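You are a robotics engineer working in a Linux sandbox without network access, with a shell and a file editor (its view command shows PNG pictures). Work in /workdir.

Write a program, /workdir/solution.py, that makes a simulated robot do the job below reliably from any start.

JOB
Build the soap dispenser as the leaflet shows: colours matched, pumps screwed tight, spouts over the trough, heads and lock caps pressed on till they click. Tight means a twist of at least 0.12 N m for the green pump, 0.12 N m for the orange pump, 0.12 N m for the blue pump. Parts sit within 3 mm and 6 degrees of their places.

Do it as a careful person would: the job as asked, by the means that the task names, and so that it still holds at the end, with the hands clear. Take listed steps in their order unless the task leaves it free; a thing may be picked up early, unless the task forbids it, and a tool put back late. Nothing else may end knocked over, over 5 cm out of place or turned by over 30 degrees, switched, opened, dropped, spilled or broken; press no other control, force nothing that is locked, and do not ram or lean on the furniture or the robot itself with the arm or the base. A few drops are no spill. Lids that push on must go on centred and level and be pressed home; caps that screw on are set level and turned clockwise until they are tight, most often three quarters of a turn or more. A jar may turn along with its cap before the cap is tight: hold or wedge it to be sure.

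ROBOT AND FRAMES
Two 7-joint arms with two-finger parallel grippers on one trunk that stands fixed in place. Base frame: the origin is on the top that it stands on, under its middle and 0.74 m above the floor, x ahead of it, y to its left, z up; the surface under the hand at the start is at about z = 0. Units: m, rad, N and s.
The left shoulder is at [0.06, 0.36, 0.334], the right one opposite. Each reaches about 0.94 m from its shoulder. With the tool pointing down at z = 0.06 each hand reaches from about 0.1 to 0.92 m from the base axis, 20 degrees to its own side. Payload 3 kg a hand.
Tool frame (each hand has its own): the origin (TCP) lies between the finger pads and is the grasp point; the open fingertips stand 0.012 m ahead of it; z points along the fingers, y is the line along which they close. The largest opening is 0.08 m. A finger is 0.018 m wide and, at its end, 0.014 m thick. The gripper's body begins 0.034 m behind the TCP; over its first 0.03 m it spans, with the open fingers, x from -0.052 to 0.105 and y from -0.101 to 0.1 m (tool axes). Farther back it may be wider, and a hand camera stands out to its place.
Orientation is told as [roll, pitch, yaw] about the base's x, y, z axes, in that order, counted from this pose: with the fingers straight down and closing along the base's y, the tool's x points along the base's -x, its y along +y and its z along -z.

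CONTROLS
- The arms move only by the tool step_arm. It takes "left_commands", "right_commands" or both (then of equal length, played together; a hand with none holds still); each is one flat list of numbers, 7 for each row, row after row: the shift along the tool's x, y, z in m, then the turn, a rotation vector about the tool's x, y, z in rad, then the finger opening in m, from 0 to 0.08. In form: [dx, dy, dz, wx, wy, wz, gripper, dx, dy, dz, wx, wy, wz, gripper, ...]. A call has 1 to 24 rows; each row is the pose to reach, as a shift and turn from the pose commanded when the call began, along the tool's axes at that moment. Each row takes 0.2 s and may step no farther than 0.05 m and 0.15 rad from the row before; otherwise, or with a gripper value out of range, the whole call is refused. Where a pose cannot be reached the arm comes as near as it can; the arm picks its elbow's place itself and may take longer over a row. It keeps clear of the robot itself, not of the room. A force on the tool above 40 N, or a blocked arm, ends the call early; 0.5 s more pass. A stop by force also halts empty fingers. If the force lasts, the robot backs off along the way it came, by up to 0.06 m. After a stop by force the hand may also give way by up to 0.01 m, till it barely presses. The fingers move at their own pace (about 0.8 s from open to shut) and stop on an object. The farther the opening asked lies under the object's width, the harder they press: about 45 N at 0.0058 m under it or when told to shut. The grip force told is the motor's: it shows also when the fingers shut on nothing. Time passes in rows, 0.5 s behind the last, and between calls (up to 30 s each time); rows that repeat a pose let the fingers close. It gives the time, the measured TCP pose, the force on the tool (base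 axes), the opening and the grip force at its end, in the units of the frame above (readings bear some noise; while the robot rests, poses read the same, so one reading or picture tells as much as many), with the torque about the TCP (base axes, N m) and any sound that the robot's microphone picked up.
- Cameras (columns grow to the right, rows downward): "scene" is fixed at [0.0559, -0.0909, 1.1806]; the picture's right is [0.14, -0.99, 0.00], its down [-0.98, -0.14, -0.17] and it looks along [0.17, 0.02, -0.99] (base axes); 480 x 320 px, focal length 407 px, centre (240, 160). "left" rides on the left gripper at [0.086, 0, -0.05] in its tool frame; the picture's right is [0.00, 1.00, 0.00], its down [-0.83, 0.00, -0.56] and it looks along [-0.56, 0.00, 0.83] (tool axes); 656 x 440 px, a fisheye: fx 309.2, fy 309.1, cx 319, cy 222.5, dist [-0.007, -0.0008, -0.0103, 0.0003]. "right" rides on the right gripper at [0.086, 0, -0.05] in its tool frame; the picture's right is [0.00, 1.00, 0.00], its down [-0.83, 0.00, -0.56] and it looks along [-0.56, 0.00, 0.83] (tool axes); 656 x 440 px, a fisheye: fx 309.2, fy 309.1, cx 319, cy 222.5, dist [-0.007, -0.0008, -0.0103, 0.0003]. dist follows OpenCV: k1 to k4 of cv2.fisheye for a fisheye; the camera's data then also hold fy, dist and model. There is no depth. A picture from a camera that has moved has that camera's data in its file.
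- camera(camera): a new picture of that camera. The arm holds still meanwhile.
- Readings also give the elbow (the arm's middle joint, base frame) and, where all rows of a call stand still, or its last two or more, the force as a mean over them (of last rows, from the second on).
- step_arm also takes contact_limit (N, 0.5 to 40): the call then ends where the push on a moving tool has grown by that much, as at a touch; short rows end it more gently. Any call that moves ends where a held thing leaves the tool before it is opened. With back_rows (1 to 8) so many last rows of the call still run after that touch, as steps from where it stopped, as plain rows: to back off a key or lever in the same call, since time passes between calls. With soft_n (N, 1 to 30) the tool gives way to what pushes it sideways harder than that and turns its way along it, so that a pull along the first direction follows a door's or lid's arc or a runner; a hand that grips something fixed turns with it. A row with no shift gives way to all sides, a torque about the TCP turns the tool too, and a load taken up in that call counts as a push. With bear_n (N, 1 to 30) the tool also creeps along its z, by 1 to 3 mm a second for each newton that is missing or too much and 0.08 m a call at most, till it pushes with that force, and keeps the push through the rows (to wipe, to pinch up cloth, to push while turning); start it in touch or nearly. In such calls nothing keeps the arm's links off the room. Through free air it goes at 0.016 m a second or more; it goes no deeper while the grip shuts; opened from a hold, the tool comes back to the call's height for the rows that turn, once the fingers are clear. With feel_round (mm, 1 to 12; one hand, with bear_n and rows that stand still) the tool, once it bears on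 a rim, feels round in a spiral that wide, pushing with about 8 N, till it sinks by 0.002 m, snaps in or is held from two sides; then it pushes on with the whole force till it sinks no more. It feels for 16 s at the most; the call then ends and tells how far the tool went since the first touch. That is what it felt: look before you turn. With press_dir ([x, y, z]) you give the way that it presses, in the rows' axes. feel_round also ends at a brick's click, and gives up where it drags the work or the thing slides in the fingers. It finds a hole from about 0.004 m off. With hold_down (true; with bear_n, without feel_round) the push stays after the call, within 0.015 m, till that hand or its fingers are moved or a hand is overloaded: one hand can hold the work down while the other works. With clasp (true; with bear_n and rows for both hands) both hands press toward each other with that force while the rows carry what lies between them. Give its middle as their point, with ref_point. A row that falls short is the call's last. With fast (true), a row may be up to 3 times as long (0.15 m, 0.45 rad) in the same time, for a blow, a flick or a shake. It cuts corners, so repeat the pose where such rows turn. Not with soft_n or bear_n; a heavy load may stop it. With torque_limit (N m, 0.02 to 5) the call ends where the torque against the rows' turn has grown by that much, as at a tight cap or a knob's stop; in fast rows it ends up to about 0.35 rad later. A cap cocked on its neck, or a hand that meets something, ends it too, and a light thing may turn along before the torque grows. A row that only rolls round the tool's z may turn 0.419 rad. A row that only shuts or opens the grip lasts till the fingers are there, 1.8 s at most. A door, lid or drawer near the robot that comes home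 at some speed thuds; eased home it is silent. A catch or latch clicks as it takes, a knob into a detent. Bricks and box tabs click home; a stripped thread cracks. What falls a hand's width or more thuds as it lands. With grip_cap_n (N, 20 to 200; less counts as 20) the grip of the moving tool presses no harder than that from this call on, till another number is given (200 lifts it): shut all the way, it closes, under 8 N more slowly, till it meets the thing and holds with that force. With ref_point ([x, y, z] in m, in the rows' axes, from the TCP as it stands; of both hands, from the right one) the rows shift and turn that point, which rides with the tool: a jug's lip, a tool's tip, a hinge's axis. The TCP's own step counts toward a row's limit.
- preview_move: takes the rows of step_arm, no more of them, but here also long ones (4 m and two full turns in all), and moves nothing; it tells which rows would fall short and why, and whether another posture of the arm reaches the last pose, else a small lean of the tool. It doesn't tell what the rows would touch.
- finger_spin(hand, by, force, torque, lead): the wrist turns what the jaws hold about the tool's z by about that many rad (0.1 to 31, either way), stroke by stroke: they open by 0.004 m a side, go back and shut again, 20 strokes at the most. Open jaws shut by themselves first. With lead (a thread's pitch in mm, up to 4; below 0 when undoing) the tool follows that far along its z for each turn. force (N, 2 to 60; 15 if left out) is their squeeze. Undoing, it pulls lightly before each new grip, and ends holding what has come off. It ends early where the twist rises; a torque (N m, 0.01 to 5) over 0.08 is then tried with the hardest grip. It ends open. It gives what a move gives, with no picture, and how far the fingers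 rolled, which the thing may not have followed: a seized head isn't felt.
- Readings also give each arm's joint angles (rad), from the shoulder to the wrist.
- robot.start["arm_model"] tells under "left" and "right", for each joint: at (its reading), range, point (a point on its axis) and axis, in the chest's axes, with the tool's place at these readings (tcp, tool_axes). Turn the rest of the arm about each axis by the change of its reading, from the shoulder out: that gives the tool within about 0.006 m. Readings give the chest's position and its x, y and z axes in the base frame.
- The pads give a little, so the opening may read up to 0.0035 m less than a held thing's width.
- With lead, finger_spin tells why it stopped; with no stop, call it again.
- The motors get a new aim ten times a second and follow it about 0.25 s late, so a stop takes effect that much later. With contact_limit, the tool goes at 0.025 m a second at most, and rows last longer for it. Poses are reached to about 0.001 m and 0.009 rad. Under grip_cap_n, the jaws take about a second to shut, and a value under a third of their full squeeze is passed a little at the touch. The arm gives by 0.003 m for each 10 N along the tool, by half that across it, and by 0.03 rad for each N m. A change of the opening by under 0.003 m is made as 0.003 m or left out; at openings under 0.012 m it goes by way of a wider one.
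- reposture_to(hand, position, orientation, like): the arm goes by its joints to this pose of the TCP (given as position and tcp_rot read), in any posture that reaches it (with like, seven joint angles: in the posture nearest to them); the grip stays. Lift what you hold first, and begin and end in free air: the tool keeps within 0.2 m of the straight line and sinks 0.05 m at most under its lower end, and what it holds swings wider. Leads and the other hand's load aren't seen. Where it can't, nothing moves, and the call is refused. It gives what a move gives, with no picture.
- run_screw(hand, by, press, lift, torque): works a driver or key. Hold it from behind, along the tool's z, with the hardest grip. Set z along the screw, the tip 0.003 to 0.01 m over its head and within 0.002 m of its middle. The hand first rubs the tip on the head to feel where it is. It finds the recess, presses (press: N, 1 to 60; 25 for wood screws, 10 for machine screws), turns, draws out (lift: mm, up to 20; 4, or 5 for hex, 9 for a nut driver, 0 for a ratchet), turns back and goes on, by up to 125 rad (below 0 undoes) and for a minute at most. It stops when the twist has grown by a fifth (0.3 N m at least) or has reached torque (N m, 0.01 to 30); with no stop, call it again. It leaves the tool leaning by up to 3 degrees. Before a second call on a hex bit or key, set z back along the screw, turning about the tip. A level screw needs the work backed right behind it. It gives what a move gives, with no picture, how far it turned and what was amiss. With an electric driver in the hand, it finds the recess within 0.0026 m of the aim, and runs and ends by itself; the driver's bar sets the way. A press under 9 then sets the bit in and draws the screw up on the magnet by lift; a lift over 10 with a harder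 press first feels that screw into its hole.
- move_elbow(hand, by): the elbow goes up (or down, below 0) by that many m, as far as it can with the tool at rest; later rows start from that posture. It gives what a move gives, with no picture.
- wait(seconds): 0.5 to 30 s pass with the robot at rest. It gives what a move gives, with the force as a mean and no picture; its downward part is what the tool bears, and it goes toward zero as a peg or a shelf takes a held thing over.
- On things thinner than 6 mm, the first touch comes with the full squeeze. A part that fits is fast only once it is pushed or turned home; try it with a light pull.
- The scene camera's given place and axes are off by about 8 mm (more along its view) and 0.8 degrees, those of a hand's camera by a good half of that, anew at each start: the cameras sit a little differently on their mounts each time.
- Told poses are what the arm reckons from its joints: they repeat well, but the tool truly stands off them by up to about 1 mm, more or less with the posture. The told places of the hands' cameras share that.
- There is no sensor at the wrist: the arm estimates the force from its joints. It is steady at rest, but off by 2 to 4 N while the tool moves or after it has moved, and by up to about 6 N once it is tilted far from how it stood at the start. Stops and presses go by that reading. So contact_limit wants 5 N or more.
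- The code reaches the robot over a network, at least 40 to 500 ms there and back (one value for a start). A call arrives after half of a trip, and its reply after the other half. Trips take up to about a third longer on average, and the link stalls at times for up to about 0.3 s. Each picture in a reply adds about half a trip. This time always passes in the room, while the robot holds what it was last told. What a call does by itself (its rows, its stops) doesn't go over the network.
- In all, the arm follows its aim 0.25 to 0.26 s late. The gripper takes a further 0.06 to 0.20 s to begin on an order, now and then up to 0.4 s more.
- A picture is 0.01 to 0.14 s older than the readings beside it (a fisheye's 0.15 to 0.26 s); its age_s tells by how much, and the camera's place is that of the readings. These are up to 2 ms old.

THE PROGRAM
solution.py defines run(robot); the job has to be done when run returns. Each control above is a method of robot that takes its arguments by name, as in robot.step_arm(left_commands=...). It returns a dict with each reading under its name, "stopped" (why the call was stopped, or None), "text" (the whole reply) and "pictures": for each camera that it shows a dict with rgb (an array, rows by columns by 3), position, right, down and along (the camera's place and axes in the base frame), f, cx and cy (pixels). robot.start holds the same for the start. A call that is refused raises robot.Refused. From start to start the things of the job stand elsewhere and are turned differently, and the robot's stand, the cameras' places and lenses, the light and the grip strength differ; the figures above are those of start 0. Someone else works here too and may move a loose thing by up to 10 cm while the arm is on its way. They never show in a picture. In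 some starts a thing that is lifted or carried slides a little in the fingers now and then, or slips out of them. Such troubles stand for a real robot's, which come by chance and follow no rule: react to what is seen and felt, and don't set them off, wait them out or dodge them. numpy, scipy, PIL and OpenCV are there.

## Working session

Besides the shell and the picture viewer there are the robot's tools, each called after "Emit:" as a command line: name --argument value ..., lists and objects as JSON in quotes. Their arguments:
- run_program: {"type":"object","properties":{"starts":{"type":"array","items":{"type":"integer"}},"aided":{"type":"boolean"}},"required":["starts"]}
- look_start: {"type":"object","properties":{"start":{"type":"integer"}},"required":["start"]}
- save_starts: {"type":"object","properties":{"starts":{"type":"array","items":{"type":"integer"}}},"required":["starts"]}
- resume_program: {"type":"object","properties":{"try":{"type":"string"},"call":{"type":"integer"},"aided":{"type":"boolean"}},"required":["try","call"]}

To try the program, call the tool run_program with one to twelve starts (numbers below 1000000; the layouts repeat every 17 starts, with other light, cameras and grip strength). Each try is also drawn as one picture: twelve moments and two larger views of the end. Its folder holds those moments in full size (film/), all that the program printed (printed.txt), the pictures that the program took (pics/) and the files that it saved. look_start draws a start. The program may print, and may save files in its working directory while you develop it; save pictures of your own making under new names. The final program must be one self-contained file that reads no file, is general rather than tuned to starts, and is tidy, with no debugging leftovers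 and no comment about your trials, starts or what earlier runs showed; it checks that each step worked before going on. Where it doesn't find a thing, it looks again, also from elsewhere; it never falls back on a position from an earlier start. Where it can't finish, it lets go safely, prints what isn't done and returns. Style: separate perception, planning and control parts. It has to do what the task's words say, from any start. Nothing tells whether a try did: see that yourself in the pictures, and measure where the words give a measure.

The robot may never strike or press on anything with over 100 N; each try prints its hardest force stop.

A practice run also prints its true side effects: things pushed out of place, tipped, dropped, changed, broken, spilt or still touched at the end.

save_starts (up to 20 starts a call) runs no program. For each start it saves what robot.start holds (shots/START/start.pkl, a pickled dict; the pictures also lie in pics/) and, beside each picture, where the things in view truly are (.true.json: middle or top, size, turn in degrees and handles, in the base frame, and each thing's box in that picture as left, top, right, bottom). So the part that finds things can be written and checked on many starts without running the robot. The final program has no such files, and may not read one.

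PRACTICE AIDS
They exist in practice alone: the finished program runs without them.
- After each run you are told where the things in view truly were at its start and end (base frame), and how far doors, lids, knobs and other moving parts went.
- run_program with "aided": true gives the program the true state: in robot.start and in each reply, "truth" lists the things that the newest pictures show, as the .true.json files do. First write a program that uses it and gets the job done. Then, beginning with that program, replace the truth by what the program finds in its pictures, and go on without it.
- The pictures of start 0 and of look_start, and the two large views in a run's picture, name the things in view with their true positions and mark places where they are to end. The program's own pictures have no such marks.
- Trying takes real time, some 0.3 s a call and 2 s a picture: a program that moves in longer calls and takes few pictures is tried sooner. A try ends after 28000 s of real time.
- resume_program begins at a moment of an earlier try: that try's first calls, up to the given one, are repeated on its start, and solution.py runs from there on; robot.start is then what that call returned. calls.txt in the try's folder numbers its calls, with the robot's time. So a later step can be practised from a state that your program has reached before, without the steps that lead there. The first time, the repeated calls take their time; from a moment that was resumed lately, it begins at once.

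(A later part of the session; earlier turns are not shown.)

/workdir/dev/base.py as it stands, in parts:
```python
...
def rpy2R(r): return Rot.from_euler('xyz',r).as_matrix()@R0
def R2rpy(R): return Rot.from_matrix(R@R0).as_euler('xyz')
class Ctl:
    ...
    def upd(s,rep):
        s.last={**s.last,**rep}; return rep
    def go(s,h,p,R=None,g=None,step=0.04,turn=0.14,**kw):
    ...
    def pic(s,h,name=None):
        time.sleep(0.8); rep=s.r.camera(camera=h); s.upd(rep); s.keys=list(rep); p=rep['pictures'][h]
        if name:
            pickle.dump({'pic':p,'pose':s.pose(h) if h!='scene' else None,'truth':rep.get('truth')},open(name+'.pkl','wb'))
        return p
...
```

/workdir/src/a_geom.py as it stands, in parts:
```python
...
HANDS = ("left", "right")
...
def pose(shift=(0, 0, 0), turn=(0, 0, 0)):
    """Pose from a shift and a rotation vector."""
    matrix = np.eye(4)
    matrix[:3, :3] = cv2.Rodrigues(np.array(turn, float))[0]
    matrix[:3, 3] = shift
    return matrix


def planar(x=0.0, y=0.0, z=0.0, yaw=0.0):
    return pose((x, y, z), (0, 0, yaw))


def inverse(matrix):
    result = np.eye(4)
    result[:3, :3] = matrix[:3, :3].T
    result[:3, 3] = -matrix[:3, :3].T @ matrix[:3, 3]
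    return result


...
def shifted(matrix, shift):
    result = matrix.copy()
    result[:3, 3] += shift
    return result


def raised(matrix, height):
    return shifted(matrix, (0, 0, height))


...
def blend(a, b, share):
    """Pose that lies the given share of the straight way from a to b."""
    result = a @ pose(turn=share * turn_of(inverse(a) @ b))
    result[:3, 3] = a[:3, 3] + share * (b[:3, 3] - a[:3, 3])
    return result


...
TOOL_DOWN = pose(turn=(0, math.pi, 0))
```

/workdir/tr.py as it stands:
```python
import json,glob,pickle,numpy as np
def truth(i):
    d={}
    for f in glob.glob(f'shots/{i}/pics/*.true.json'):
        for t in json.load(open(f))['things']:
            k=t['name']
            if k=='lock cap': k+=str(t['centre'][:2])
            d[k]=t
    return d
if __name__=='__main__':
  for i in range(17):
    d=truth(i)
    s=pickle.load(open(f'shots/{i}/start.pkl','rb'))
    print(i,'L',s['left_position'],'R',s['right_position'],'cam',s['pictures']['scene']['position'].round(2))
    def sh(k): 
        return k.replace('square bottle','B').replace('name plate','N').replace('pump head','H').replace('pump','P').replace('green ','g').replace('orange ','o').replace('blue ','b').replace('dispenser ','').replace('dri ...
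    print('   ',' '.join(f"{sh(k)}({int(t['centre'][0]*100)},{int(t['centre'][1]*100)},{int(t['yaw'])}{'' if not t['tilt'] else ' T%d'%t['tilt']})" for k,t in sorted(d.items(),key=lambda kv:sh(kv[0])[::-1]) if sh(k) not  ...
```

View /workdir/start0/pics/000_scene.png

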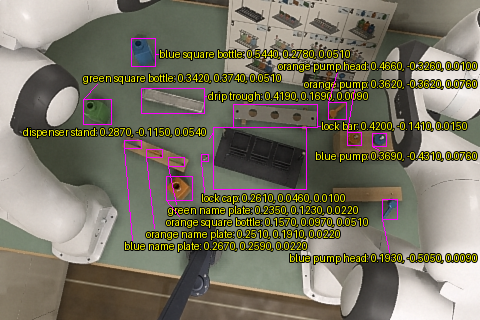

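```bash
cd /workdir; python -c "
from tr import truth
import json
for i in [0,1]:
    t=truth(i)
    print(t)
"; cat shots/0/pics/*scene*.true.json | head -c 3000
```

```text
{'dispenser stand': {'name': 'dispenser stand', 'centre': [0.287, -0.115, 0.054], 'size': [0.252, 0.121, 0.107], 'yaw': -98.0, 'tilt': 0, 'foot_top_z': [0.0, 0.107]}, 'green square bottle': {'name': 'green square bottle', 'centre': [0.342, 0.374, 0.051], 'size': [0.046, 0.046, 0.102], 'yaw': -97.0, 'tilt': 0, 'foot_top_z': [0.0, 0.102]}, 'green name plate': {'name': 'green name plate', 'centre': [0.235, 0.123, 0.022], 'size': [0.044, 0.004, 0.032], 'yaw': -103.0, 'tilt': 0, 'foot_top_z': [0.006, 0.038]}, 'orange square bottle': {'name': 'orange square bottle', 'centre': [0.157, 0.097, 0.051], 'size': [0.046, 0.046, 0.102], 'yaw': 57.0, 'tilt': 0, 'foot_top_z': [0.0, 0.102]}, 'orange name plate': {'name': 'orange name plate', 'centre': [0.251, 0.191, 0.022], 'size': [0.044, 0.004, 0.032], 'yaw': -103.0, 'tilt': 0, 'foot_top_z': [0.006, 0.038]}, 'blue square bottle': {'name': 'blue square bottle', 'centre': [0.544, 0.278, 0.051], 'size': [0.046, 0.046, 0.102], 'yaw': 27.0, 'tilt': 0, 'foot_top_z': [0.0, 0.102], 'box': [424, -31, 529, 57]}, 'blue name plate': {'name': 'blue name plate', 'centre': [0.267, 0.259, 0.022], 'size': [0.044, 0.004, 0.032], 'yaw': -103.0, 'tilt': 0, 'foot_top_z': [0.006, 0.038]}, 'lock bar': {'name': 'lock bar', 'centre': [0.42, -0.141, 0.015], 'size': [0.248, 0.046, 0.006], 'yaw': -87.0, 'tilt': 0, 'foot_top_z': [0.012, 0.018], 'box': [28, -103, 204, 14]}, 'drip trough': {'name': 'drip trough', 'centre': [0.419, 0.169, 0.009], 'size': [0.19, 0.032, 0.017], 'yaw': -95.0, 'tilt': 0, 'foot_top_z': [0.0, 0.017], 'box': [259, -113, 465, -58]}, 'green pump': {'name': 'green pump',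 'centre': [0.377, -0.501, 0.076], 'size': [0.032, 0.032, 0.103], 'yaw': -84.0, 'tilt': 0, 'foot_top_z': [0.024, 0.127]}, 'green pump head': {'name': 'green pump head', 'centre': [0.209, -0.626, 0.01], 'size': [0.023, 0.064, 0.02], 'yaw': -15.0, 'tilt': 0, 'foot_top_z': [0.0, 0.02]}, 'orange pump': {'name': 'orange pump', 'centre': [0.362, -0.362, 0.076], 'size': [0.032, 0.032, 0.103], 'yaw': -84.0, 'tilt': 0, 'foot_top_z': [0.024, 0.127]}, 'orange pump head': {'name': 'orange pump head', 'centre': [0.466, -0.326, 0.01], 'size': [0.023, 0.064, 0.02], 'yaw': 48.0, 'tilt': 0, 'foot_top_z': [0.0, 0.02], 'box': [13, 7, 36, 48]}, 'blue pump': {'name': 'blue pump', 'centre': [0.369, -0.431, 0.076], 'size': [0.032, 0.032, 0.103], 'yaw': -84.0, 'tilt': 0, 'foot_top_z': [0.024, 0.127]}, 'blue pump head': {'name': 'blue pump head', 'centre': [0.193, -0.505, 0.009], 'size': [0.023, 0.064, 0.02], 'yaw': -110.0, 'tilt': 22, 'foot_top_z': [-0.013, 0.031]}, 'lock cap[0.261, 0.046]': {'name': 'lock cap', 'centre': [0.261, 0.046, 0.01], 'size': [0.019, 0.019, 0.019], 'yaw': 110.0, 'tilt': 0, 'foot_top_z': [0.0, 0.019]}}
{'dispenser stand': {'name': 'dispenser stand', 'centre': [0.262, 0.3, 0.054], 'size': [0.252, 0.121, 0.107], 'yaw': -90.0, 'tilt': 0, 'foot_top_z': [0.0, 0.107], 'box': [41, -17, 276, 126]}, 'green square bottle': {'name': 'green square bottle', 'centre': [0.29, 0.499, 0.051], 'size': [0.046, 0.046, 0.102], 'yaw': -82.0, 'tilt': 0, 'foot_top_z': [0.0, 0.102], 'box': [307, 37, 367, 93]}, 'green name plate': {'name': 'green name plate', 'centre': [0.159, 0.501, 0.022], 'size': [0.044, 0.004, 0.032], 'yaw': -88.0, 'tilt': 0, 'foot_top_z': [0.006, 0.038], 'box': [315, -60, 362, -48]}, 'orange square bottle': {'name': 'orange square bottle', 'centre': [0.067, 0.619, 0.051], 'size':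 [0.046, 0.046, 0.102], 'yaw': 82.0, 'tilt': 0, 'foot_top_z': [0.0, 0.102], 'box': [409, -109, 493, -64]}, 'orange name plate': {'name': 'orange name plate', 'centre': [0.158, 0.571, 0.022], 'size': [0.044, 0.004, 0.032], 'yaw': -88.0, 'tilt': 0, 'foot_top_z': [0.006, 0.038], 'box': [380, -58, 434, -39]}, 'blue square bottle': {'name': 'blue square bottle', 'centre': [0.334, 0.579, 0.051], 'size': [0.046, 0.046, 0.102], 'yaw': -34.0, 'tilt': 0, 'foot_top_z': [0.0, 0.102], 'box': [374, 72, 453, 147]}, 'blue name plate': {'name': 'blue name plate', 'centre': [0.156, 0.641, 0.022], 'size': [0.044, 0.004, 0.032], 'yaw': -88.0, 'tilt': 0, 'foot_top_z': [0.006, 0.038], 'box': [439, -50, 494, -24]}, 'lock bar': {'name': 'lock bar', 'centre': [0.404, 0.255, 0.015], 'size': [0.248, 0.046, 0.006], 'yaw': -94.0, 'tilt': 0, 'foot_top_z': [0.012, 0.018], 'box': [75, 132, 238, 189]}, 'drip trough': {'name': 'drip trough', 'centre': [0.227, 0.612, 0.009], 'size': [0.19, 0.032, 0.017], 'yaw': 94.0, 'tilt': 0, 'foot_top_z': [0.0, 0.017], 'box': [349, -15, 520, 51]}, 'green pump': {'name': 'green pump', 'centre': [0.309, -0.079, 0.076], 'size': [0.032, 0.032, 0.103], 'yaw': -97.0, 'tilt': 0, 'foot_top_z': [0.024, 0.127]}, 'green pump head': {'name': 'green pump head', 'centre': [0.026, 0.176, 0.01], 'size': [0.023, 0.064, 0.02], 'yaw': 179.0, 'tilt': 0, 'foot_top_z': [0.0, 0.02]}, 'orange pump': {'name': 'orange pump', 'centre': [0.327, 0.06, 0.076], 'size': [0.032, 0.032, 0.103], 'yaw': -97.0, 'tilt': 0, 'foot_top_z': [0.024, 0.127], 'box': [-6, 135, 21, 170]}, 'orange pump head': {'name': 'orange pump head', 'centre': [0.151, 0.123, 0.01], 'size': [0.023, 0.064, 0.02], 'yaw': -7.0, 'tilt': 0, 'foot_top_z': [0.0, 0.02], 'box': [32, -12, 84, 36]}, 'blue pump': {'name': 'blue pump', 'centre':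 [0.318, -0.009, 0.076], 'size': [0.032, 0.032, 0.103], 'yaw': -97.0, 'tilt': 0, 'foot_top_z': [0.024, 0.127], 'box': [-18, 137, 0, 168]}, 'blue pump head': {'name': 'blue pump head', 'centre': [0.456, -0.018, 0.01], 'size': [0.023, 0.064, 0.02], 'yaw': -132.0, 'tilt': 0, 'foot_top_z': [0.0, 0.02], 'box': [35, 188, 50, 216]}, 'lock cap[0.398, 0.455]': {'name': 'lock cap', 'centre': [0.398, 0.455, 0.01], 'size': [0.019, 0.019, 0.019], 'yaw': -175.0, 'tilt': 0, 'foot_top_z': [0.0, 0.019], 'box': [286, 139, 304, 159]}}
{"time_s": 0.0, "things": [{"name": "dispenser stand", "centre": [0.287, -0.115, 0.054], "size": [0.252, 0.121, 0.107], "yaw": -98.0, "tilt": 0, "foot_top_z": [0.0, 0.107], "box": [213, 127, 306, 189]}, {"name": "green square bottle", "centre": [0.342, 0.374, 0.051], "size": [0.046, 0.046, 0.102], "yaw": -97.0, "tilt": 0, "foot_top_z": [0.0, 0.102], "box": [83, 99, 111, 124]}, {"name": "green name plate", "centre": [0.235, 0.123, 0.022], "size": [0.044, 0.004, 0.032], "yaw": -103.0, "tilt": 0, "foot_top_z": [0.006, 0.038], "box": [168, 157, 184, 166]}, {"name": "orange square bottle", "centre": [0.157, 0.097, 0.051], "size": [0.046, 0.046, 0.102], "yaw": 57.0, "tilt": 0, "foot_top_z": [0.0, 0.102], "box": [166, 176, 192, 200]}, {"name": "orange name plate", "centre": [0.251, 0.191, 0.022], "size": [0.044, 0.004, 0.032], "yaw": -103.0, "tilt": 0, "foot_top_z": [0.006, 0.038], "box": [146, 149, 162, 157]}, {"name": "blue square bottle", "centre": [0.544, 0.278, 0.051], "size": [0.046, 0.046, 0.102], "yaw": 27.0, "tilt": 0, "foot_top_z": [0.0, 0.102], "box": [131, 38, 155, 66]}, {"name": "blue name plate", "centre": [0.267, 0.259, 0.022], "size": [0.044, 0.004, 0.032], "yaw": -103.0, "tilt": 0, "foot_top_z": [0.006, 0.038], "box": [124, 140, 141, 148]}, {"name":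 "lock bar", "centre": [0.42, -0.141, 0.015], "size": [0.248, 0.046, 0.006], "yaw": -87.0, "tilt": 0, "foot_top_z": [0.012, 0.018], "box": [233, 104, 317, 127]}, {"name": "drip trough", "centre": [0.419, 0.169, 0.009], "size": [0.19, 0.032, 0.017], "yaw": -95.0, "tilt": 0, "foot_top_z": [0.0, 0.017], "box": [141, 88, 204, 113]}, {"name": "green pump", "centre": [0.377, -0.501, 0.076], "size": [0.032, 0.032, 0.103], "yaw": -84.0, "tilt": 0, "foot_top_z": [0.024, 0.127]}, {"name": "green pump head", "centre": [0.209, -0.626, 0.01], "size": [0.023, 0.064, 0.02], "yaw": -15.0, "tilt": 0, "foot_top_z": [0.0, 0.02]}, {"name": "orange pump", "centre": [0.362, -0.362, 0.076], "size": [0.032, 0.032, 0.103], "yaw": -84.0, "tilt": 0, "foot_top_z": [0.024, 0.127], "box": [347, 132, 361, 145]}, {"name": "orange pump head", "centre": [0.466, -0.326, 0.01], "size": [0.023, 0.064, 0.02], "yaw": 48.0, "tilt": 0, "foot_top_z": [0.0, 0.02], "box": [328, 102, 346, 119]}, {"name": "blue pump", "centre": [0.369, -0.431, 0.076], "size": [0.032, 0.032, 0.103], "yaw": -84.0, "tilt": 0, "foot_top_z": [0.024, 0.127], "box": [372, 133, 386, 146]}, {"name": "blue pump head", "centre": [0.193, -0.505, 0.009], "size": [0.023, 0.064, 0.02], "yaw": -110.0, "tilt": 22, "foot_top_z": [-0.013, 0.031], "box": [382, 199, 397, 219]}, {"name": "lock cap", "centre": [0.261, 0.046, 0.01], "size": [0.019, 0.019, 0.019], "yaw": 110.0, "tilt": 0, "foot_top_z": [0.0, 0.019], "box": [201, 154, 208, 161]}]}
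```

```bash
cd /workdir; python tr.py; python ortho.py 0 1 2 3 4 5
```

```text
0 L [0.6776, 0.1223, 0.285] R [0.4433, -0.4408, 0.3239] cam [ 0.06 -0.09  1.18]
    bB(54,27,27) gB(34,37,-97) oB(15,9,57) bH(19,-50,-110 T22) gH(20,-62,-15) oH(46,-32,48) oN(25,19,-103) bP(36,-43,-84) stand(28,-11,-98) trough(41,16,-95) cap(26,4,110) bar(42,-14,-87)
1 L [0.3471, 0.4805, 0.3143] R [0.4804, 0.0644, 0.3843] cam [-0.11  0.05  0.89]
    bB(33,57,-34) gB(28,49,-82) oB(6,61,82) bH(45,-1,-132) gH(2,17,179) oH(15,12,-7) oN(15,57,-88) bP(31,0,-97) stand(26,30,-90) trough(22,61,94) cap(39,45,-175) bar(40,25,-94)
2 L [0.5272, 0.2617, 0.3424] R [0.5754, -0.2059, 0.3165] cam [ 0.14 -0.8   0.64]
    bB(44,41,47) gB(9,21,135) oB(39,29,-91) bH(47,-24,147) gH(23,-39,174) oH(21,-20,-178) oN(23,26,-85) bP(35,-35,-94) stand(31,-7,-96) trough(31,19,-95) cap(12,14,-175) bar(45,-1,-98)
3 L [0.4828, -0.0469, 0.3846] R [0.3196, -0.4242, 0.3272] cam [-0.08 -0.99  0.65]
    bB(35,20,-36) gB(53,5,-139) oB(36,-9,174) bH(13,-46,-23) gH(15,-65,154) oH(18,-57,87) oN(11,-7,-93) bP(41,-50,-88) stand(28,-27,-93) trough(27,0,-86) cap(33,1,163) bar(44,-24,-93)
4 L [0.4801, -0.0712, 0.3626] R [0.4181, -0.4921, 0.3836] cam [-0.23  0.22  1.01]
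    bB(17,-1,-176) gB(44,12,-21) oB(15,-13,-18) bH(41,-63,106) gH(23,-30,-102) oH(28,-59,100) oN(25,18,-71) bP(46,-44,-128) stand(33,-12,87) trough(36,19,-86) cap(13,-24,-62) bar(47,-12,-95)
5 L [0.4824, 0.0531, 0.3688] R [0.4646, -0.4851, 0.3091] cam [ 0.07 -0.74  0.87]
    bB(51,24,176) gB(39,21,84) oB(34,11,59) bH(48,-31,-133) gH(22,-41,7) oH(37,-51,82) oN(21,22,-91) bP(37,-35,-84) stand(20,-8,-61) trough(27,33,-92) cap(16,8,-108) bar(42,-5,-72)
6 L [0.4505, 0.4986, 0.3252] R [0.5582, 0.0412, 0.3598] cam [-0.06  0.81  0.98]
    bB(44,62,-174) gB(26,50,-171) oB(37,57,98) bH(25,-10,-76) gH(56,3,-71) oN(23,69,-93) bP(37,3,-83) stand(32,30,-96) trough(31,65,-88) cap(43,49,-122) cap(11,46,32) bar(47,29,-93)
7 L [0.4806, 0.0633, 0.3731] R [0.5459, -0.4304, 0.3487] cam [ 0.   -0.15  1.13]
    bB(2,10,-167) gB(42,22,-165) oB(42,10,-32) bH(26,-59,-145) gH(17,-12,173) oH(8,-16,-132) oN(29,20,-100) bP(43,-42,-91) stand(28,-5,-83) trough(11,2,75) cap(36,-28,172) bar(41,-13,-90)
8 L [0.5999, -0.0005, 0.3852] R [0.4106, -0.554, 0.3227] cam [ 0.01 -1.04  0.77]
    bB(36,18,-99) gB(46,-9,82) oB(56,10,46) bH(10,-22,-156) gH(11,-55,47) oH(16,-72,-65) oN(27,8,-101) bP(39,-56,-85) stand(28,-26,-96) trough(48,1,174) cap(39,-35,-69) bar(45,-26,-91)
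9 L [0.4614, 0.4886, 0.3862] R [0.557, 0.0559, 0.3461] cam [0.11 0.86 0.91]
    bB(44,62,27) gB(55,63,45) oB(17,22,139) bH(15,9,-49) gH(19,-9,134) oH(45,0,-28) oN(19,47,-84) bP(36,-9,-85) stand(32,22,-93) trough(32,58,103) cap(16,61,133) bar(45,24,-86)
10 L [0.4834, -0.0414, 0.3897] R [0.4559, -0.4933, 0.298] cam [ 0.09 -0.09  1.09]
    bB(15,-5,-91) gB(39,17,-15) oB(42,8,73) bH(35,-33,-31) gH(19,-39,-51) oH(17,-24,-87) oN(15,16,-57) bP(35,-49,-96) stand(31,-13,-93) trough(29,13,-64) cap(24,-32,-107) bar(46,-15,-98)
11 L [0.4819, 0.0551, 0.3916] R [0.5228, -0.2934, 0.3358] cam [-0.97 -1.35  1.41]
    bB(42,13,-164) gB(43,45,-146) oB(34,18,-162) bH(19,-26,10) gH(12,-16,-82) oH(23,-36,-137 T24) oN(21,25,-100) bP(40,-37,-113) stand(33,-4,-90) trough(12,10,90) cap(19,-3,-126) bar(45,-5,-87)
12 L [0.558, -0.0462, 0.3261] R [0.4154, -0.4805, 0.3876] cam [-0.09  0.14  0.99]
    bB(30,18,-36) gB(25,-5,15) oB(39,16,-103) bH(36,-70,-172) gH(12,-19,173) oH(47,-51,141) oN(9,-2,-99) bP(37,-50,-94) stand(28,-23,-85) trough(48,3,-101) cap(46,-38,-127) bar(42,-22,-95)
13 L [0.4768, 0.4732, 0.3439] R [0.632, -0.0141, 0.2903] cam [-0.02 -0.    1.14]
    gB(44,51,83) oB(38,43,113) bH(16,-1,135) gH(48,-15,10) oH(32,-32,78) oN(22,46,-92) bP(35,-17,-87) stand(29,16,-88) trough(33,64,88) cap(18,20,-41) cap(6,6,171) bar(45,21,-96)
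14 L [0.4469, 0.3699, 0.3396] R [0.4853, 0.0019, 0.3769] cam [-0.24 -0.38  0.83]
    bB(51,56,-119) gB(44,48,-52) oB(14,20,110) bH(17,10,138) gH(48,-18,-179) oH(20,-6,-78) oN(21,46,-96) bP(39,-14,-90) stand(30,14,-93) trough(39,35,-5) cap(32,-12,110) bar(43,15,-94)
15 L [0.5542, 0.0792, 0.2884] R [0.4349, -0.3775, 0.3364] cam [ 0.01 -0.02  1.08]
    bB(41,28,-70) gB(12,19,162) oB(46,20,-127) bH(9,-11,-46) oH(49,-31,-134) oN(23,16,-91) bP(36,-48,-94) stand(30,-17,-101) trough(31,13,99) cap(22,0,-63) cap(11,-1,-137) bar(46,-8,-89)
16 L [0.4149, 0.4684, 0.3566] R [0.5343, 0.0579, 0.3328] cam [-0.03  0.86  0.87]
    bB(57,56,-42) gB(29,68,65) oB(40,63,99) bH(17,26,-160) gH(49,0,-157) oH(15,12,-25) oN(13,55,-122) bP(35,-1,-94) stand(33,25,-95) trough(41,49,-59) cap(11,21,2) bar(45,24,-93)
(716, 1929, 3)
```

View /workdir/pics/a.png

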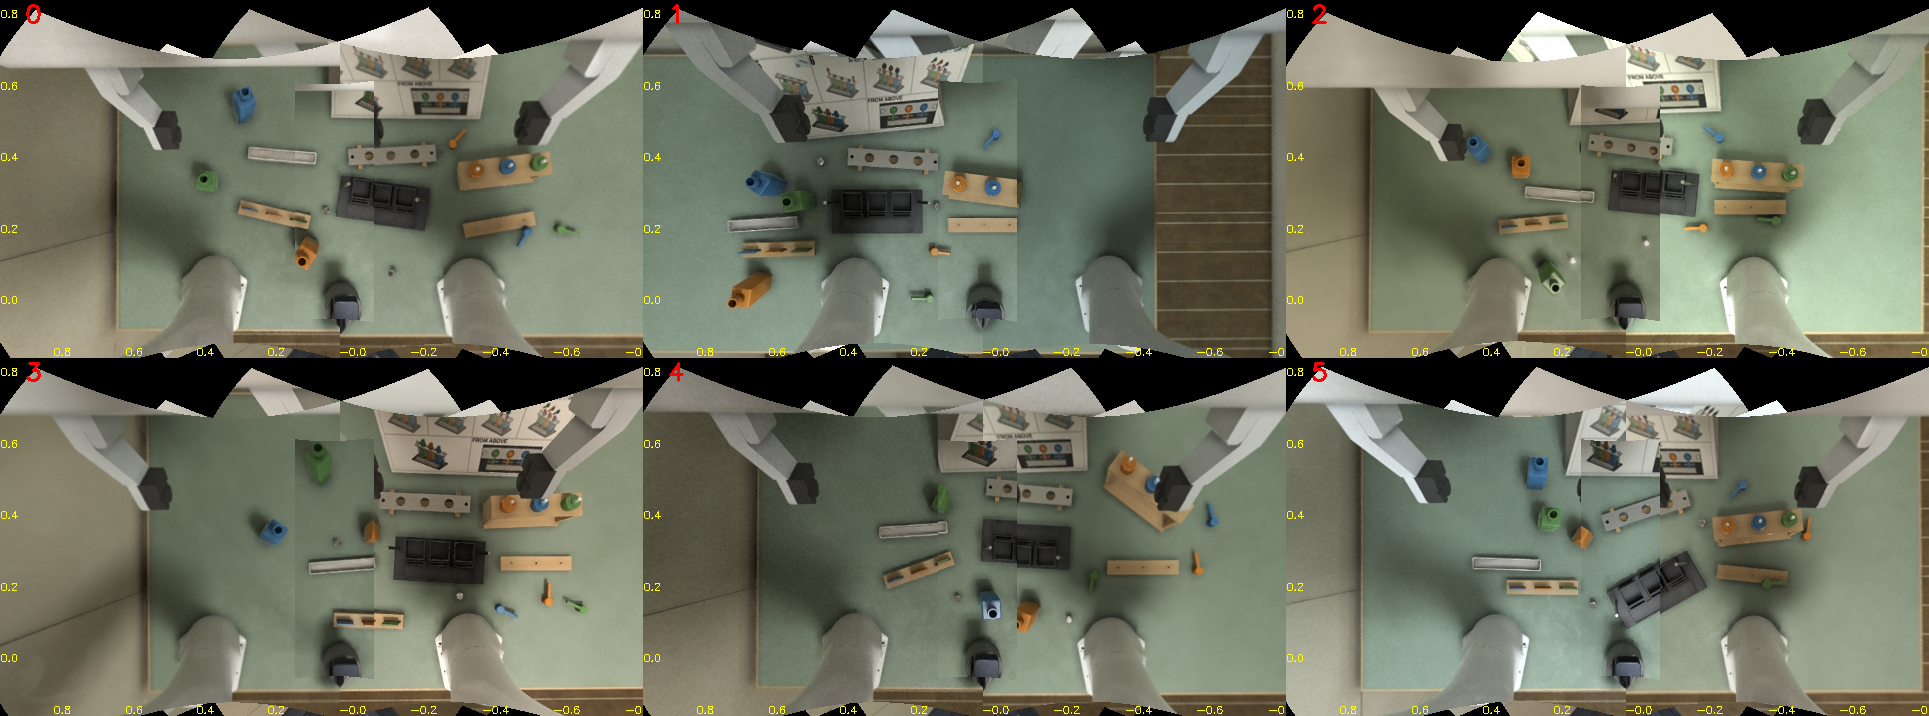

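```bash
cd /workdir; cat > src/c_arm.py <<'EOF'
# ======================================================================================
# Arm kinematics
# ======================================================================================

class Arm:
    """Kinematics of one seven-joint arm. Postures are arrays whose last axis holds the joint angles."""

    OFFSETS = (0, 0, 0, 0.0825, -0.0825, 0, 0.088)
    LENGTHS = (0.333, 0, 0.316, 0, 0.384, 0, 0)
    TWISTS = (0, -1, 1, 1, -1, 1, 1)
    LOW = np.array([-2.862, -1.728, -2.862, -3.037, -2.862, 0.018, -2.862])
    HIGH = np.array([2.862, 1.728, 2.862, -0.105, 2.862, 3.718, 2.862])
    TOOL = planar(z=0.207, yaw=-math.pi / 4)
    ZERO = np.array([0, 0, 0, 0, 0, math.pi, math.pi / 4])

    def __init__(self, hand):
        self.hand = hand
        self.side = 1 if hand == "left" else -1
        self.base = planar(0.06, 0.36 * self.side, 0.001)
        self.signs = np.array([-self.side, 1, -self.side, -1, -self.side, -1, -self.side])
        self.links = [pose((a, 0, 0), (twist * math.pi / 2, 0, 0)) @ planar(z=d)
                      for a, d, twist in zip(self.OFFSETS, self.LENGTHS, self.TWISTS)]

    def from_readings(self, readings):
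        return self.signs * readings + self.ZERO

    def to_readings(self, posture):
        return self.signs * (posture - self.ZERO)

    def _joint(self, index, angles):
        turn = np.zeros(np.shape(angles) + (4, 4))
        turn[..., 0, 0] = turn[..., 1, 1] = np.cos(angles)
        turn[..., 1, 0] = np.sin(angles)
        turn[..., 0, 1] = -turn[..., 1, 0]
        turn[..., 2, 2] = turn[..., 3, 3] = 1
        return self.links[index] @ turn

    def frames(self, postures):
        """Poses of the base, the seven links and the tool."""
        frames = [np.broadcast_to(self.base, postures.shape[:-1] + (4, 4))]
        for index in range(7):
            frames.append(frames[-1] @ self._joint(index, postures[..., index]))
        return np.stack(frames + [frames[-1] @ self.TOOL], -3)

    def tool(self, postures):
        return self.frames(postures)[..., -1, :, :]

    def slack(self, postures):
        """Distance of the joints from their nearest limit."""
        return np.minimum(postures - self.LOW, self.HIGH - postures).min(-1)

    def postures(self, tool, samples=120):
        """A spread of all postures that reach the tool pose, in closed form for each angle of the last joint."""
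        q7 = np.linspace(self.LOW[6], self.HIGH[6], samples)
        wrist = inverse(self.base) @ tool @ inverse(self.TOOL) @ np.linalg.inv(self._joint(6, q7))
        shoulder = np.einsum("nij,ni->nj", wrist[:, :3, :3], (0, 0, self.LENGTHS[0]) - wrist[:, :3, 3])
        offset, upper, lower = self.OFFSETS[3], self.LENGTHS[2], self.LENGTHS[4]
        a, b = math.hypot(upper, offset), math.hypot(lower, offset)
        with np.errstate(invalid="ignore"):
            q4 = (np.arccos((a * a + b * b - np.sum(shoulder ** 2, 1)) / (2 * a * b)) - math.pi
                  - math.atan2(offset, upper) - math.atan2(offset, lower))
            across = offset - offset * np.cos(q4) - upper * np.sin(q4)
            along = -lower + offset * np.sin(q4) - upper * np.cos(q4)
            spread = np.arccos(along / np.hypot(shoulder[:, 0], shoulder[:, 1]))
        found = []
        for sign in (-1, 1):
            q6 = (np.arctan2(shoulder[:, 0], shoulder[:, 1]) + sign * spread) % (2 * math.pi)
            forward = shoulder[:, 0] * np.cos(q6) - shoulder[:, 1] * np.sin(q6)
            q5 = np.arctan2(-shoulder[:, 2] / across, forward / across)
            forearm = self._joint(3, q4) @ self._joint(4, q5) @ self._joint(5, q6)
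            turn = wrist[:, :3, :3] @ forearm[:, :3, :3].transpose(0, 2, 1)
            for flip in (-1, 1):
                q1 = np.arctan2(flip * turn[:, 1, 2], flip * turn[:, 0, 2])
                q2 = flip * np.arccos(np.clip(turn[:, 2, 2], -1, 1))
                q3 = np.arctan2(flip * turn[:, 2, 1], -flip * turn[:, 2, 0])
                found.append(np.c_[q1, q2, q3, q4, q5, q6, q7])
        found = np.vstack(found)
        return found[self.slack(found) > 0]

    def jacobian(self, frames):
        axes, points = frames[..., 1:8, :3, 2], frames[..., 1:8, :3, 3]
        swing = np.cross(axes, frames[..., 8:, :3, 3] - points)
        return np.concatenate([swing, axes], -1).swapaxes(-1, -2)

    def follow(self, postures, tool):
        """The nearest postures that reach a tool pose close by, and which of them got there."""
        for _ in range(5):
            frames = self.frames(postures)
            now = frames[..., -1, :, :]
            error = np.concatenate([tool[:3, 3] - now[..., :3, 3],
                                    np.cross(now[..., :3, :3], tool[:3, :3], axis=-2).sum(-1) / 2], -1)
            if np.abs(error).max() < 1e-5:
                break
            jacobian = self.jacobian(frames)
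            square = jacobian @ jacobian.swapaxes(-1, -2) + 1e-5 * np.eye(6)
            postures = postures + (jacobian.swapaxes(-1, -2) @ np.linalg.solve(square, error[..., None]))[..., 0]
        return postures, np.abs(error).max(-1) < 1e-3


ARMS = {hand: Arm(hand) for hand in HANDS}
EOF
cat > t1.py <<'EOF'
import pickle,time
exec(open('src/a_geom.py').read()); exec(open('src/c_arm.py').read())
np.set_printoptions(precision=3,suppress=True,linewidth=170)
s=pickle.load(open('shots/1/start.pkl','rb'))
for h in HANDS:
    A=ARMS[h]; q=A.from_readings(np.array(s[h+'_joint angles'])); T=A.tool(q); print(T,s[h+'_position'])
    t=time.time(); Q=A.postures(T); print(time.time()-t,len(Q),np.abs(A.tool(Q)-T).max(),np.abs(Q-q).max(1).min())
    t=time.time(); Q2,ok=A.follow(Q,raised(T,-0.03)); print(time.time()-t,ok.mean())
    print(A.to_readings(A.LOW),A.to_readings(A.HIGH),s['arm_model'][h]['range'])
EOF
python t1.py
```

```text
[[ 1.    -0.    -0.001  0.347]
 [-0.    -1.     0.001  0.48 ]
 [-0.001 -0.001 -1.     0.314]
 [ 0.     0.     0.     1.   ]] [0.3471, 0.4805, 0.3143]
0.001325845718383789 62 0.5179029571763751 0.07135219517389613
0.0016050338745117188 0.5645161290322581
[ 2.862 -1.728  2.862  3.037  2.862  3.124  3.647] [-2.862  1.728 -2.862  0.105 -2.862 -0.576 -2.077] [[-2.86234, 2.86234], [-1.72788, 1.72788], [-2.86234, 2.86234], [0.10472, 3.03687], [-2.86234, 2.86234], [-0.57596, 3.12414], [-3.64774, 2.07694]]
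[[ 1.     0.001 -0.     0.48 ]
 [ 0.001 -1.    -0.001  0.065]
 [-0.     0.001 -1.     0.384]
 [ 0.     0.     0.     1.   ]] [0.4804, 0.0644, 0.3843]
0.0007069110870361328 53 0.7984133948880652 0.06377926032257286
0.001279592514038086 0.32075471698113206
[-2.862 -1.728 -2.862  3.037 -2.862  3.124 -3.647] [ 2.862  1.728  2.862  0.105  2.862 -0.576  2.077] [[-2.86234, 2.86234], [-1.72788, 1.72788], [-2.86234, 2.86234], [0.10472, 3.03687], [-2.86234, 2.86234], [-0.57596, 3.12414], [-3.64774, 2.07694]]
```

```bash
cd /workdir; sed -i 's/np.arctan2(-shoulder\[:, 2\] \/ across/np.arctan2(shoulder[:, 2] \/ across/; s/yaw=-math.pi \/ 4)/yaw=0.75 * math.pi)/' src/c_arm.py; python t1.py
cat > dev/e7.py <<'EOF'
def Rz(a): return pose(turn=(0,0,a))
def run(robot):
    np.set_printoptions(precision=3,suppress=True,linewidth=170)
    c=Ctl(robot); h='right'; A=ARMS[h]
    Q=lambda h='right':ARMS[h].from_readings(np.array(c.last[h+'_joint angles']))
    def repo(h,q):
        T=ARMS[h].tool(q); t=c.last['clock']
        rep=c.upd(robot.reposture_to(hand=h,position=list(map(float,T[:3,3])),orientation=list(map(float,R2rpy(T[:3,:3]))),like=list(map(float,ARMS[h].to_readings(q)))))
        c.cmd[h]=(T[:3,3].copy(),T[:3,:3].copy())
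        print('>> repo',q,Q(h)-q,(np.array(rep[h+'_position'])-T[:3,3])*1000,round(rep['clock']-t,1),rep['stopped'])
    T=planar(0.36,-0.45,0.2)@TOOL_DOWN
    S=A.postures(T,400); S=S[(S[:,1]*0+np.abs(S[:,0])<1.9)&(np.abs(S[:,4])<1.5)]
    for q3 in(0,0.7,-0.9):
        q=S[np.abs(S[:,2]-q3).argmin()]; repo(h,q); q=Q()
        for T2 in(raised(T,-0.12),T,T@Rz(1.2),T,shifted(T,(0.1,0,0)),T):
            T0=pose(c.cmd[h][0]); T0[:3,:3]=c.cmd[h][1]
            for s in np.linspace(0,1,11)[1:]: q,_=A.follow(q,blend(T0,T2,s))
            c.go(h,T2[:3,3],T2[:3,:3],step=0.02); print('>> step',Q(),Q()-q,(np.array(c.last[h+'_position'])-T2[:3,3])*1000); q=Q()
    q=S[np.abs(S[:,2]).argmin()]; repo(h,q)
    P=np.array([0.40,-0.36,0])
    for pitch,roll,yaw in((0,0,0),(0.5,0,0),(0.8,0,0),(1.0,0,0),(-0.35,0,0),(-0.5,0,0),(-0.8,0,0),(0,0.4,0),(0,-0.4,0)):
        R=rpy2R([roll,pitch,yaw]); Z=P+[0.12*(pitch<0)-0.05*(pitch>0.7),0,0]
        c.go(h,Z+[0,0,0.11],R,0.0)
        r=c.go(h,Z+[0,0,0.0],R,step=0.005,contact_limit=6)
        print('>>',pitch,roll,r['right_position'],r['right_contact_force'],r['right_tcp_rot'])
        c.go(h,Z+[0,0,0.11])
    c.go(h,[0.35,-0.12,0.35],rpy2R([0,0,0]),0.08)
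    c.go('left',[0.35,0.25,0.40])
    R=rpy2R([0,-1.0,0]); 
    R=Rot.from_euler('z',-np.pi/2).as_matrix()@rpy2R([0,-0.9,0]); c.go('left',[0.35,0.16,0.36],R)
    for i,y in enumerate((0,0.8,1.57,-1.57)):
        c.go(h,[0.35,-0.12,0.35],rpy2R([0,0,y])); p=c.pic('left'); pickle.dump({'pic':p,'q':Q(),'ql':Q('left')},open(f'hand{i}.pkl','wb'))
EOF
cat src/a_geom.py src/c_arm.py dev/base.py dev/e7.py > solution.py
```

```text
[[-1.     0.    -0.001  0.347]
 [ 0.     1.     0.001  0.48 ]
 [ 0.001  0.001 -1.     0.314]
 [ 0.     0.     0.     1.   ]] [0.3471, 0.4805, 0.3143]
0.001049041748046875 73 5.361379742940819e-16 0.0013027434167163232
0.0017511844635009766 1.0
[ 2.862 -1.728  2.862  3.037  2.862  3.124  3.647] [-2.862  1.728 -2.862  0.105 -2.862 -0.576 -2.077] [[-2.86234, 2.86234], [-1.72788, 1.72788], [-2.86234, 2.86234], [0.10472, 3.03687], [-2.86234, 2.86234], [-0.57596, 3.12414], [-3.64774, 2.07694]]
[[-1.    -0.001 -0.     0.48 ]
 [-0.001  1.    -0.001  0.065]
 [ 0.    -0.001 -1.     0.384]
 [ 0.     0.     0.     1.   ]] [0.4804, 0.0644, 0.3843]
0.000667572021484375 57 7.894076017866958e-16 0.2323235357039911
0.0009818077087402344 1.0
[-2.862 -1.728 -2.862  3.037 -2.862  3.124 -3.647] [ 2.862  1.728  2.862  0.105  2.862 -0.576  2.077] [[-2.86234, 2.86234], [-1.72788, 1.72788], [-2.86234, 2.86234], [0.10472, 3.03687], [-2.86234, 2.86234], [-0.57596, 3.12414], [-3.64774, 2.07694]]
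```

Emit:
run_program --starts '[1]' --aided true

```text
start 1: the program ran to its end; ended at 147 s after 60 calls; force stops 0; side effects: none; picture: runs/010_start1/film.png
truly, at the start (base frame, m): dispenser stand middle [0.262, 0.3, 0.054], turned -90.0 degrees; green square bottle middle [0.29, 0.499, 0.051], turned -82.0 degrees; green name plate middle [0.159, 0.501, 0.022], turned -88.0 degrees; orange square bottle middle [0.067, 0.619, 0.051], turned 82.0 degrees; orange name plate middle [0.158, 0.571, 0.022], turned -88.0 degrees; blue square bottle middle [0.334, 0.579, 0.051], turned -34.0 degrees; blue name plate middle [0.156, 0.641, 0.022], turned -88.0 degrees; lock bar middle [0.404, 0.255, 0.015], turned -94.0 degrees; drip trough middle [0.227, 0.612, 0.009], turned 94.0 degrees; green pump middle [0.309, -0.079, 0.076], turned -97.0 degrees; green pump head middle [0.026, 0.176, 0.01], turned 179.0 degrees; orange pump middle [0.327, 0.06, 0.076], turned -97.0 degrees; orange pump head middle [0.151, 0.123, 0.01], turned -7.0 degrees; blue pump middle [0.318, -0.009, 0.076], turned -97.0 degrees; blue pump head middle [0.456, -0.018, 0.01], turned -132.0 degrees; lock cap middle [0.398, 0.455, 0.01], turned -175.0 degrees
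truly, at the end (base frame, m): dispenser stand middle [0.262, 0.3, 0.054], turned -90.0 degrees; green square bottle middle [0.29, 0.499, 0.051], turned -82.0 degrees; blue square bottle middle [0.334, 0.579, 0.051], turned -34.0 degrees; lock bar middle [0.404, 0.255, 0.015], turned -94.0 degrees; green pump middle [0.309, -0.079, 0.076], turned -97.0 degrees; green pump head middle [0.026, 0.176, 0.01], turned 179.0 degrees; orange pump middle [0.327, 0.06, 0.076], turned -97.0 degrees; orange pump head middle [0.151, 0.123, 0.01], turned -7.0 degrees; blue pump middle [0.318, -0.009, 0.076], turned -97.0 degrees; blue pump head middle [0.456, -0.018, 0.01], turned -132.0 degrees; lock cap middle [0.275, 0.134, 0.01], turned -2.0 degrees; pump rest middle [0.318, -0.009, 0.045], turned -97.0 degrees; bar rest middle [0.404, 0.255, 0.006], turned -94.0 degrees; head board middle [0.223, 0.0, 0.008], turned -90.0 degrees; dispenser leaflet middle [0.575, 0.329, 0.133], turned -84.0 degrees
.362  2.064] [ 0.006 -0.003 -0.007  0.001 -0.006 -0.006  0.008] [-0.2 -0.2  0. ]
>> step [ 0.452 -0.714 -0.887 -2.916 -0.724  2.269  1.01 ] [ 0.001  0.002 -0.003  0.002  0.    -0.001  0.001] [ 0.  -0.2 -0.4]
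>> step [ 0.813 -0.37  -1.084 -2.648 -0.492  2.4    0.923] [ 0.001  0.002 -0.001  0.001  0.006 -0.004 -0.004] [-0.2  0.1 -0.2]
>> step [ 0.445 -0.716 -0.88  -2.92  -0.724  2.273  1.007] [-0.007  0.001  0.006 -0.003  0.002  0.004 -0.004] [-0.6  0.  -0.2]
>> repo [-0.29  -0.514 -0.002 -2.963 -0.001  2.449  0.495] [ 0.004  0.003 -0.005  0.003 -0.008 -0.002  0.002] [ 0.3 -0.5 -0.1] 2.5 None
stopped stopped in row 22 (right hand): the force on the tool changed by as mu []
>> 0 0 [0.4003, -0.3605, 0.0122] [0.5, 2.1, 0.2] [0.003, 0.0, 0.0]
stopped stopped in row 21 (right hand): the force on the tool changed by as mu []
>> 0.5 0 [0.3998, -0.3595, 0.0152] [-0.4, -0.2, 2.3] [-0.007, 0.497, -0.004]
stopped stopped in row 22 (right hand): the force on the tool changed by as mu []
>> 0.8 0 [0.35, -0.36, 0.0151] [1.9, 1.9, 1.5] [0.003, 0.803, 0.004]
stopped stopped in row 20 (right hand): the force on the tool changed by as mu []
>> 1.0 0 [0.3493, -0.3598, 0.0192] [-0.1, 0.9, -0.8] [0.002, 1.0, 0.002]
stopped stopped in row 22 (right hand): the force on the tool changed by as mu []
>> -0.35 0 [0.52, -0.3605, 0.0145] [0.2, 3.8, 0.6] [-0.002, -0.346, 0.0]
stopped None ['right hand out of reach, approached as far as the arm can: row 15 (row 15: joint 6 at its end (1 is at the shoulder); short by 0.003 m and 0.0 rad)']
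>> -0.5 0 [0.5205, -0.3605, 0.0378] [-0.5, 2.0, 0.6] [0.002, -0.499, 0.0]
stopped None ['right hand out of reach, approached as far as the arm can: row 2 (row 2: joint 6 at its end (1 is at the shoulder); short by 0.001 m and 0.087 rad)']
stopped None ['right hand out of reach, approached as far as the arm can: row 1 (row 1: joint 6 at its end (1 is at the shoulder); short by 0.003 m and 0.017 rad)']
>> -0.8 0 [0.5212, -0.3603, 0.1087] [-2.4, 1.6, 1.2] [-0.002, -0.606, 0.002]
stopped stopped in row 20 (right hand): the force on the tool changed by as mu []
>> 0 0.4 [0.3996, -0.3593, 0.0169] [-1.5, 1.6, 1.6] [0.399, 0.002, -0.002]
stopped stopped in row 20 (right hand): the force on the tool changed by as mu []
>> 0 -0.4 [0.4003, -0.3593, 0.0165] [-1.0, 0.3, -0.2] [-0.395, -0.001, 0.002]
stopped None ['right hand out of reach, approached as far as the arm can: row 21 (row 21: joint 3, 7 at its end (1 is at the shoulder); short by 0.001 m and 0.052 rad)']
```

```bash
cd /workdir; head -24 runs/010_start1/printed.txt; cat > t2.py <<'EOF'
import pickle,cv2,numpy as np
ims=[pickle.load(open(f'runs/010_start1/hand{i}.pkl','rb'))['pic']['rgb'][::-1,::-1] for i in range(4)]
cv2.imwrite('pics/a.png',np.vstack([np.hstack(ims[:2]),np.hstack(ims[2:])])[...,::-1])
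EOF
python t2.py
```

```text
>> repo [-0.29  -0.514 -0.002 -2.963 -0.001  2.449  0.495] [ 0.007 -0.003 -0.007 -0.002 -0.011  0.002  0.006] [-0.4  0.1 -0.2] 2.8 None
>> step [-0.283 -0.014 -0.012 -2.983 -0.026  2.971  0.513] [-0.006  0.     0.002  0.    -0.025  0.002  0.019] [ 0.1  0.7 -0.2]
>> step [-0.276 -0.518 -0.017 -2.965 -0.021  2.447  0.506] [ 0.008 -0.004 -0.008 -0.002 -0.014 -0.002  0.008] [-0.6 -0.3  0.3]
>> step [-0.478 -0.524  0.225 -2.96   0.178  2.44   1.574] [ 0.005  0.    -0.008 -0.    -0.002  0.     0.007] [-0.1 -0.2 -0.1]
>> step [-0.262 -0.513 -0.035 -2.964 -0.028  2.449  0.507] [ 0.007  0.001 -0.008 -0.001 -0.007  0.    -0.001] [ 0.1  0.  -0.3]
>> step [-0.218 -0.187 -0.002 -2.669  0.     2.481  0.563] [ 0.006  0.003 -0.005  0.003 -0.001 -0.001 -0.   ] [ 0.5  0.2 -0.4]
>> step [-0.283 -0.513 -0.012 -2.964 -0.007  2.454  0.497] [-0.023  0.001  0.027 -0.001  0.023  0.005 -0.018] [ 0.3  0.3 -0.9]
>> repo [-0.881 -0.627  0.709 -2.935  0.565  2.348  0.093] [-0.014 -0.003  0.012  0.003  0.011 -0.008 -0.013] [ 0.  -0.5  0.2] 2.2 None
>> step [-1.244 -0.026  0.991 -2.981  0.129  2.964  0.401] [ 0.065  0.001 -0.068  0.001 -0.006 -0.003 -0.   ] [0.  0.  0.2]
>> step [-0.932 -0.654  0.77  -2.929  0.616  2.323  0.055] [-0.015 -0.01   0.019  0.002  0.014 -0.01  -0.011] [0.1 0.7 0.5]
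>> step [-1.121 -0.789  0.981 -2.906  0.824  2.208  1.106] [-0.001 -0.001  0.001 -0.001  0.004  0.002 -0.002] [0.1 0.1 0. ]
>> step [-0.929 -0.648  0.764 -2.929  0.613  2.327  0.055] [ 0.006  0.006 -0.008  0.    -0.008  0.002  0.002] [0.4 0.  0.4]
>> step [-1.161 -0.319  0.983 -2.653  0.41   2.426  0.267] [ 0.006  0.006 -0.007  0.002 -0.01  -0.002  0.01 ] [0.4 0.  0. ]
>> step [-0.935 -0.654  0.773 -2.932  0.627  2.325  0.05 ] [-0.01  -0.006  0.013 -0.002  0.017 -0.005 -0.01 ] [-0.3  0.3 -0.4]
>> repo [ 0.471 -0.731 -0.907 -2.915 -0.746  2.256  1.026] [-0.003  0.003  0.005 -0.     0.006  0.     0.001] [-0.1  0.1 -0. ] 3.7 None
>> step [ 1.115 -0.086 -1.539 -2.965 -0.44   2.943  0.797] [-0.007  0.001  0.01   0.001  0.017 -0.001 -0.01 ] [-0.1 -0.5 -0.1]
>> step [ 0.442 -0.714 -0.874 -2.92  -0.716  2.271  1.007] [ 0.014 -0.015 -0.016  0.001 -0.016 -0.014  0.016] [-0.5  0.1  0.8]
>> step [ 0.251 -0.607 -0.654 -2.939 -0.518  2.362  2.064] [ 0.006 -0.003 -0.007  0.001 -0.006 -0.006  0.008] [-0.2 -0.2  0. ]
>> step [ 0.452 -0.714 -0.887 -2.916 -0.724  2.269  1.01 ] [ 0.001  0.002 -0.003  0.002  0.    -0.001  0.001] [ 0.  -0.2 -0.4]
>> step [ 0.813 -0.37  -1.084 -2.648 -0.492  2.4    0.923] [ 0.001  0.002 -0.001  0.001  0.006 -0.004 -0.004] [-0.2  0.1 -0.2]
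>> step [ 0.445 -0.716 -0.88  -2.92  -0.724  2.273  1.007] [-0.007  0.001  0.006 -0.003  0.002  0.004 -0.004] [-0.6  0.  -0.2]
>> repo [-0.29  -0.514 -0.002 -2.963 -0.001  2.449  0.495] [ 0.004  0.003 -0.005  0.003 -0.008 -0.002  0.002] [ 0.3 -0.5 -0.1] 2.5 None
stopped stopped in row 22 (right hand): the force on the tool changed by as mu []
>> 0 0 [0.4003, -0.3605, 0.0122] [0.5, 2.1, 0.2] [0.003, 0.0, 0.0]
```

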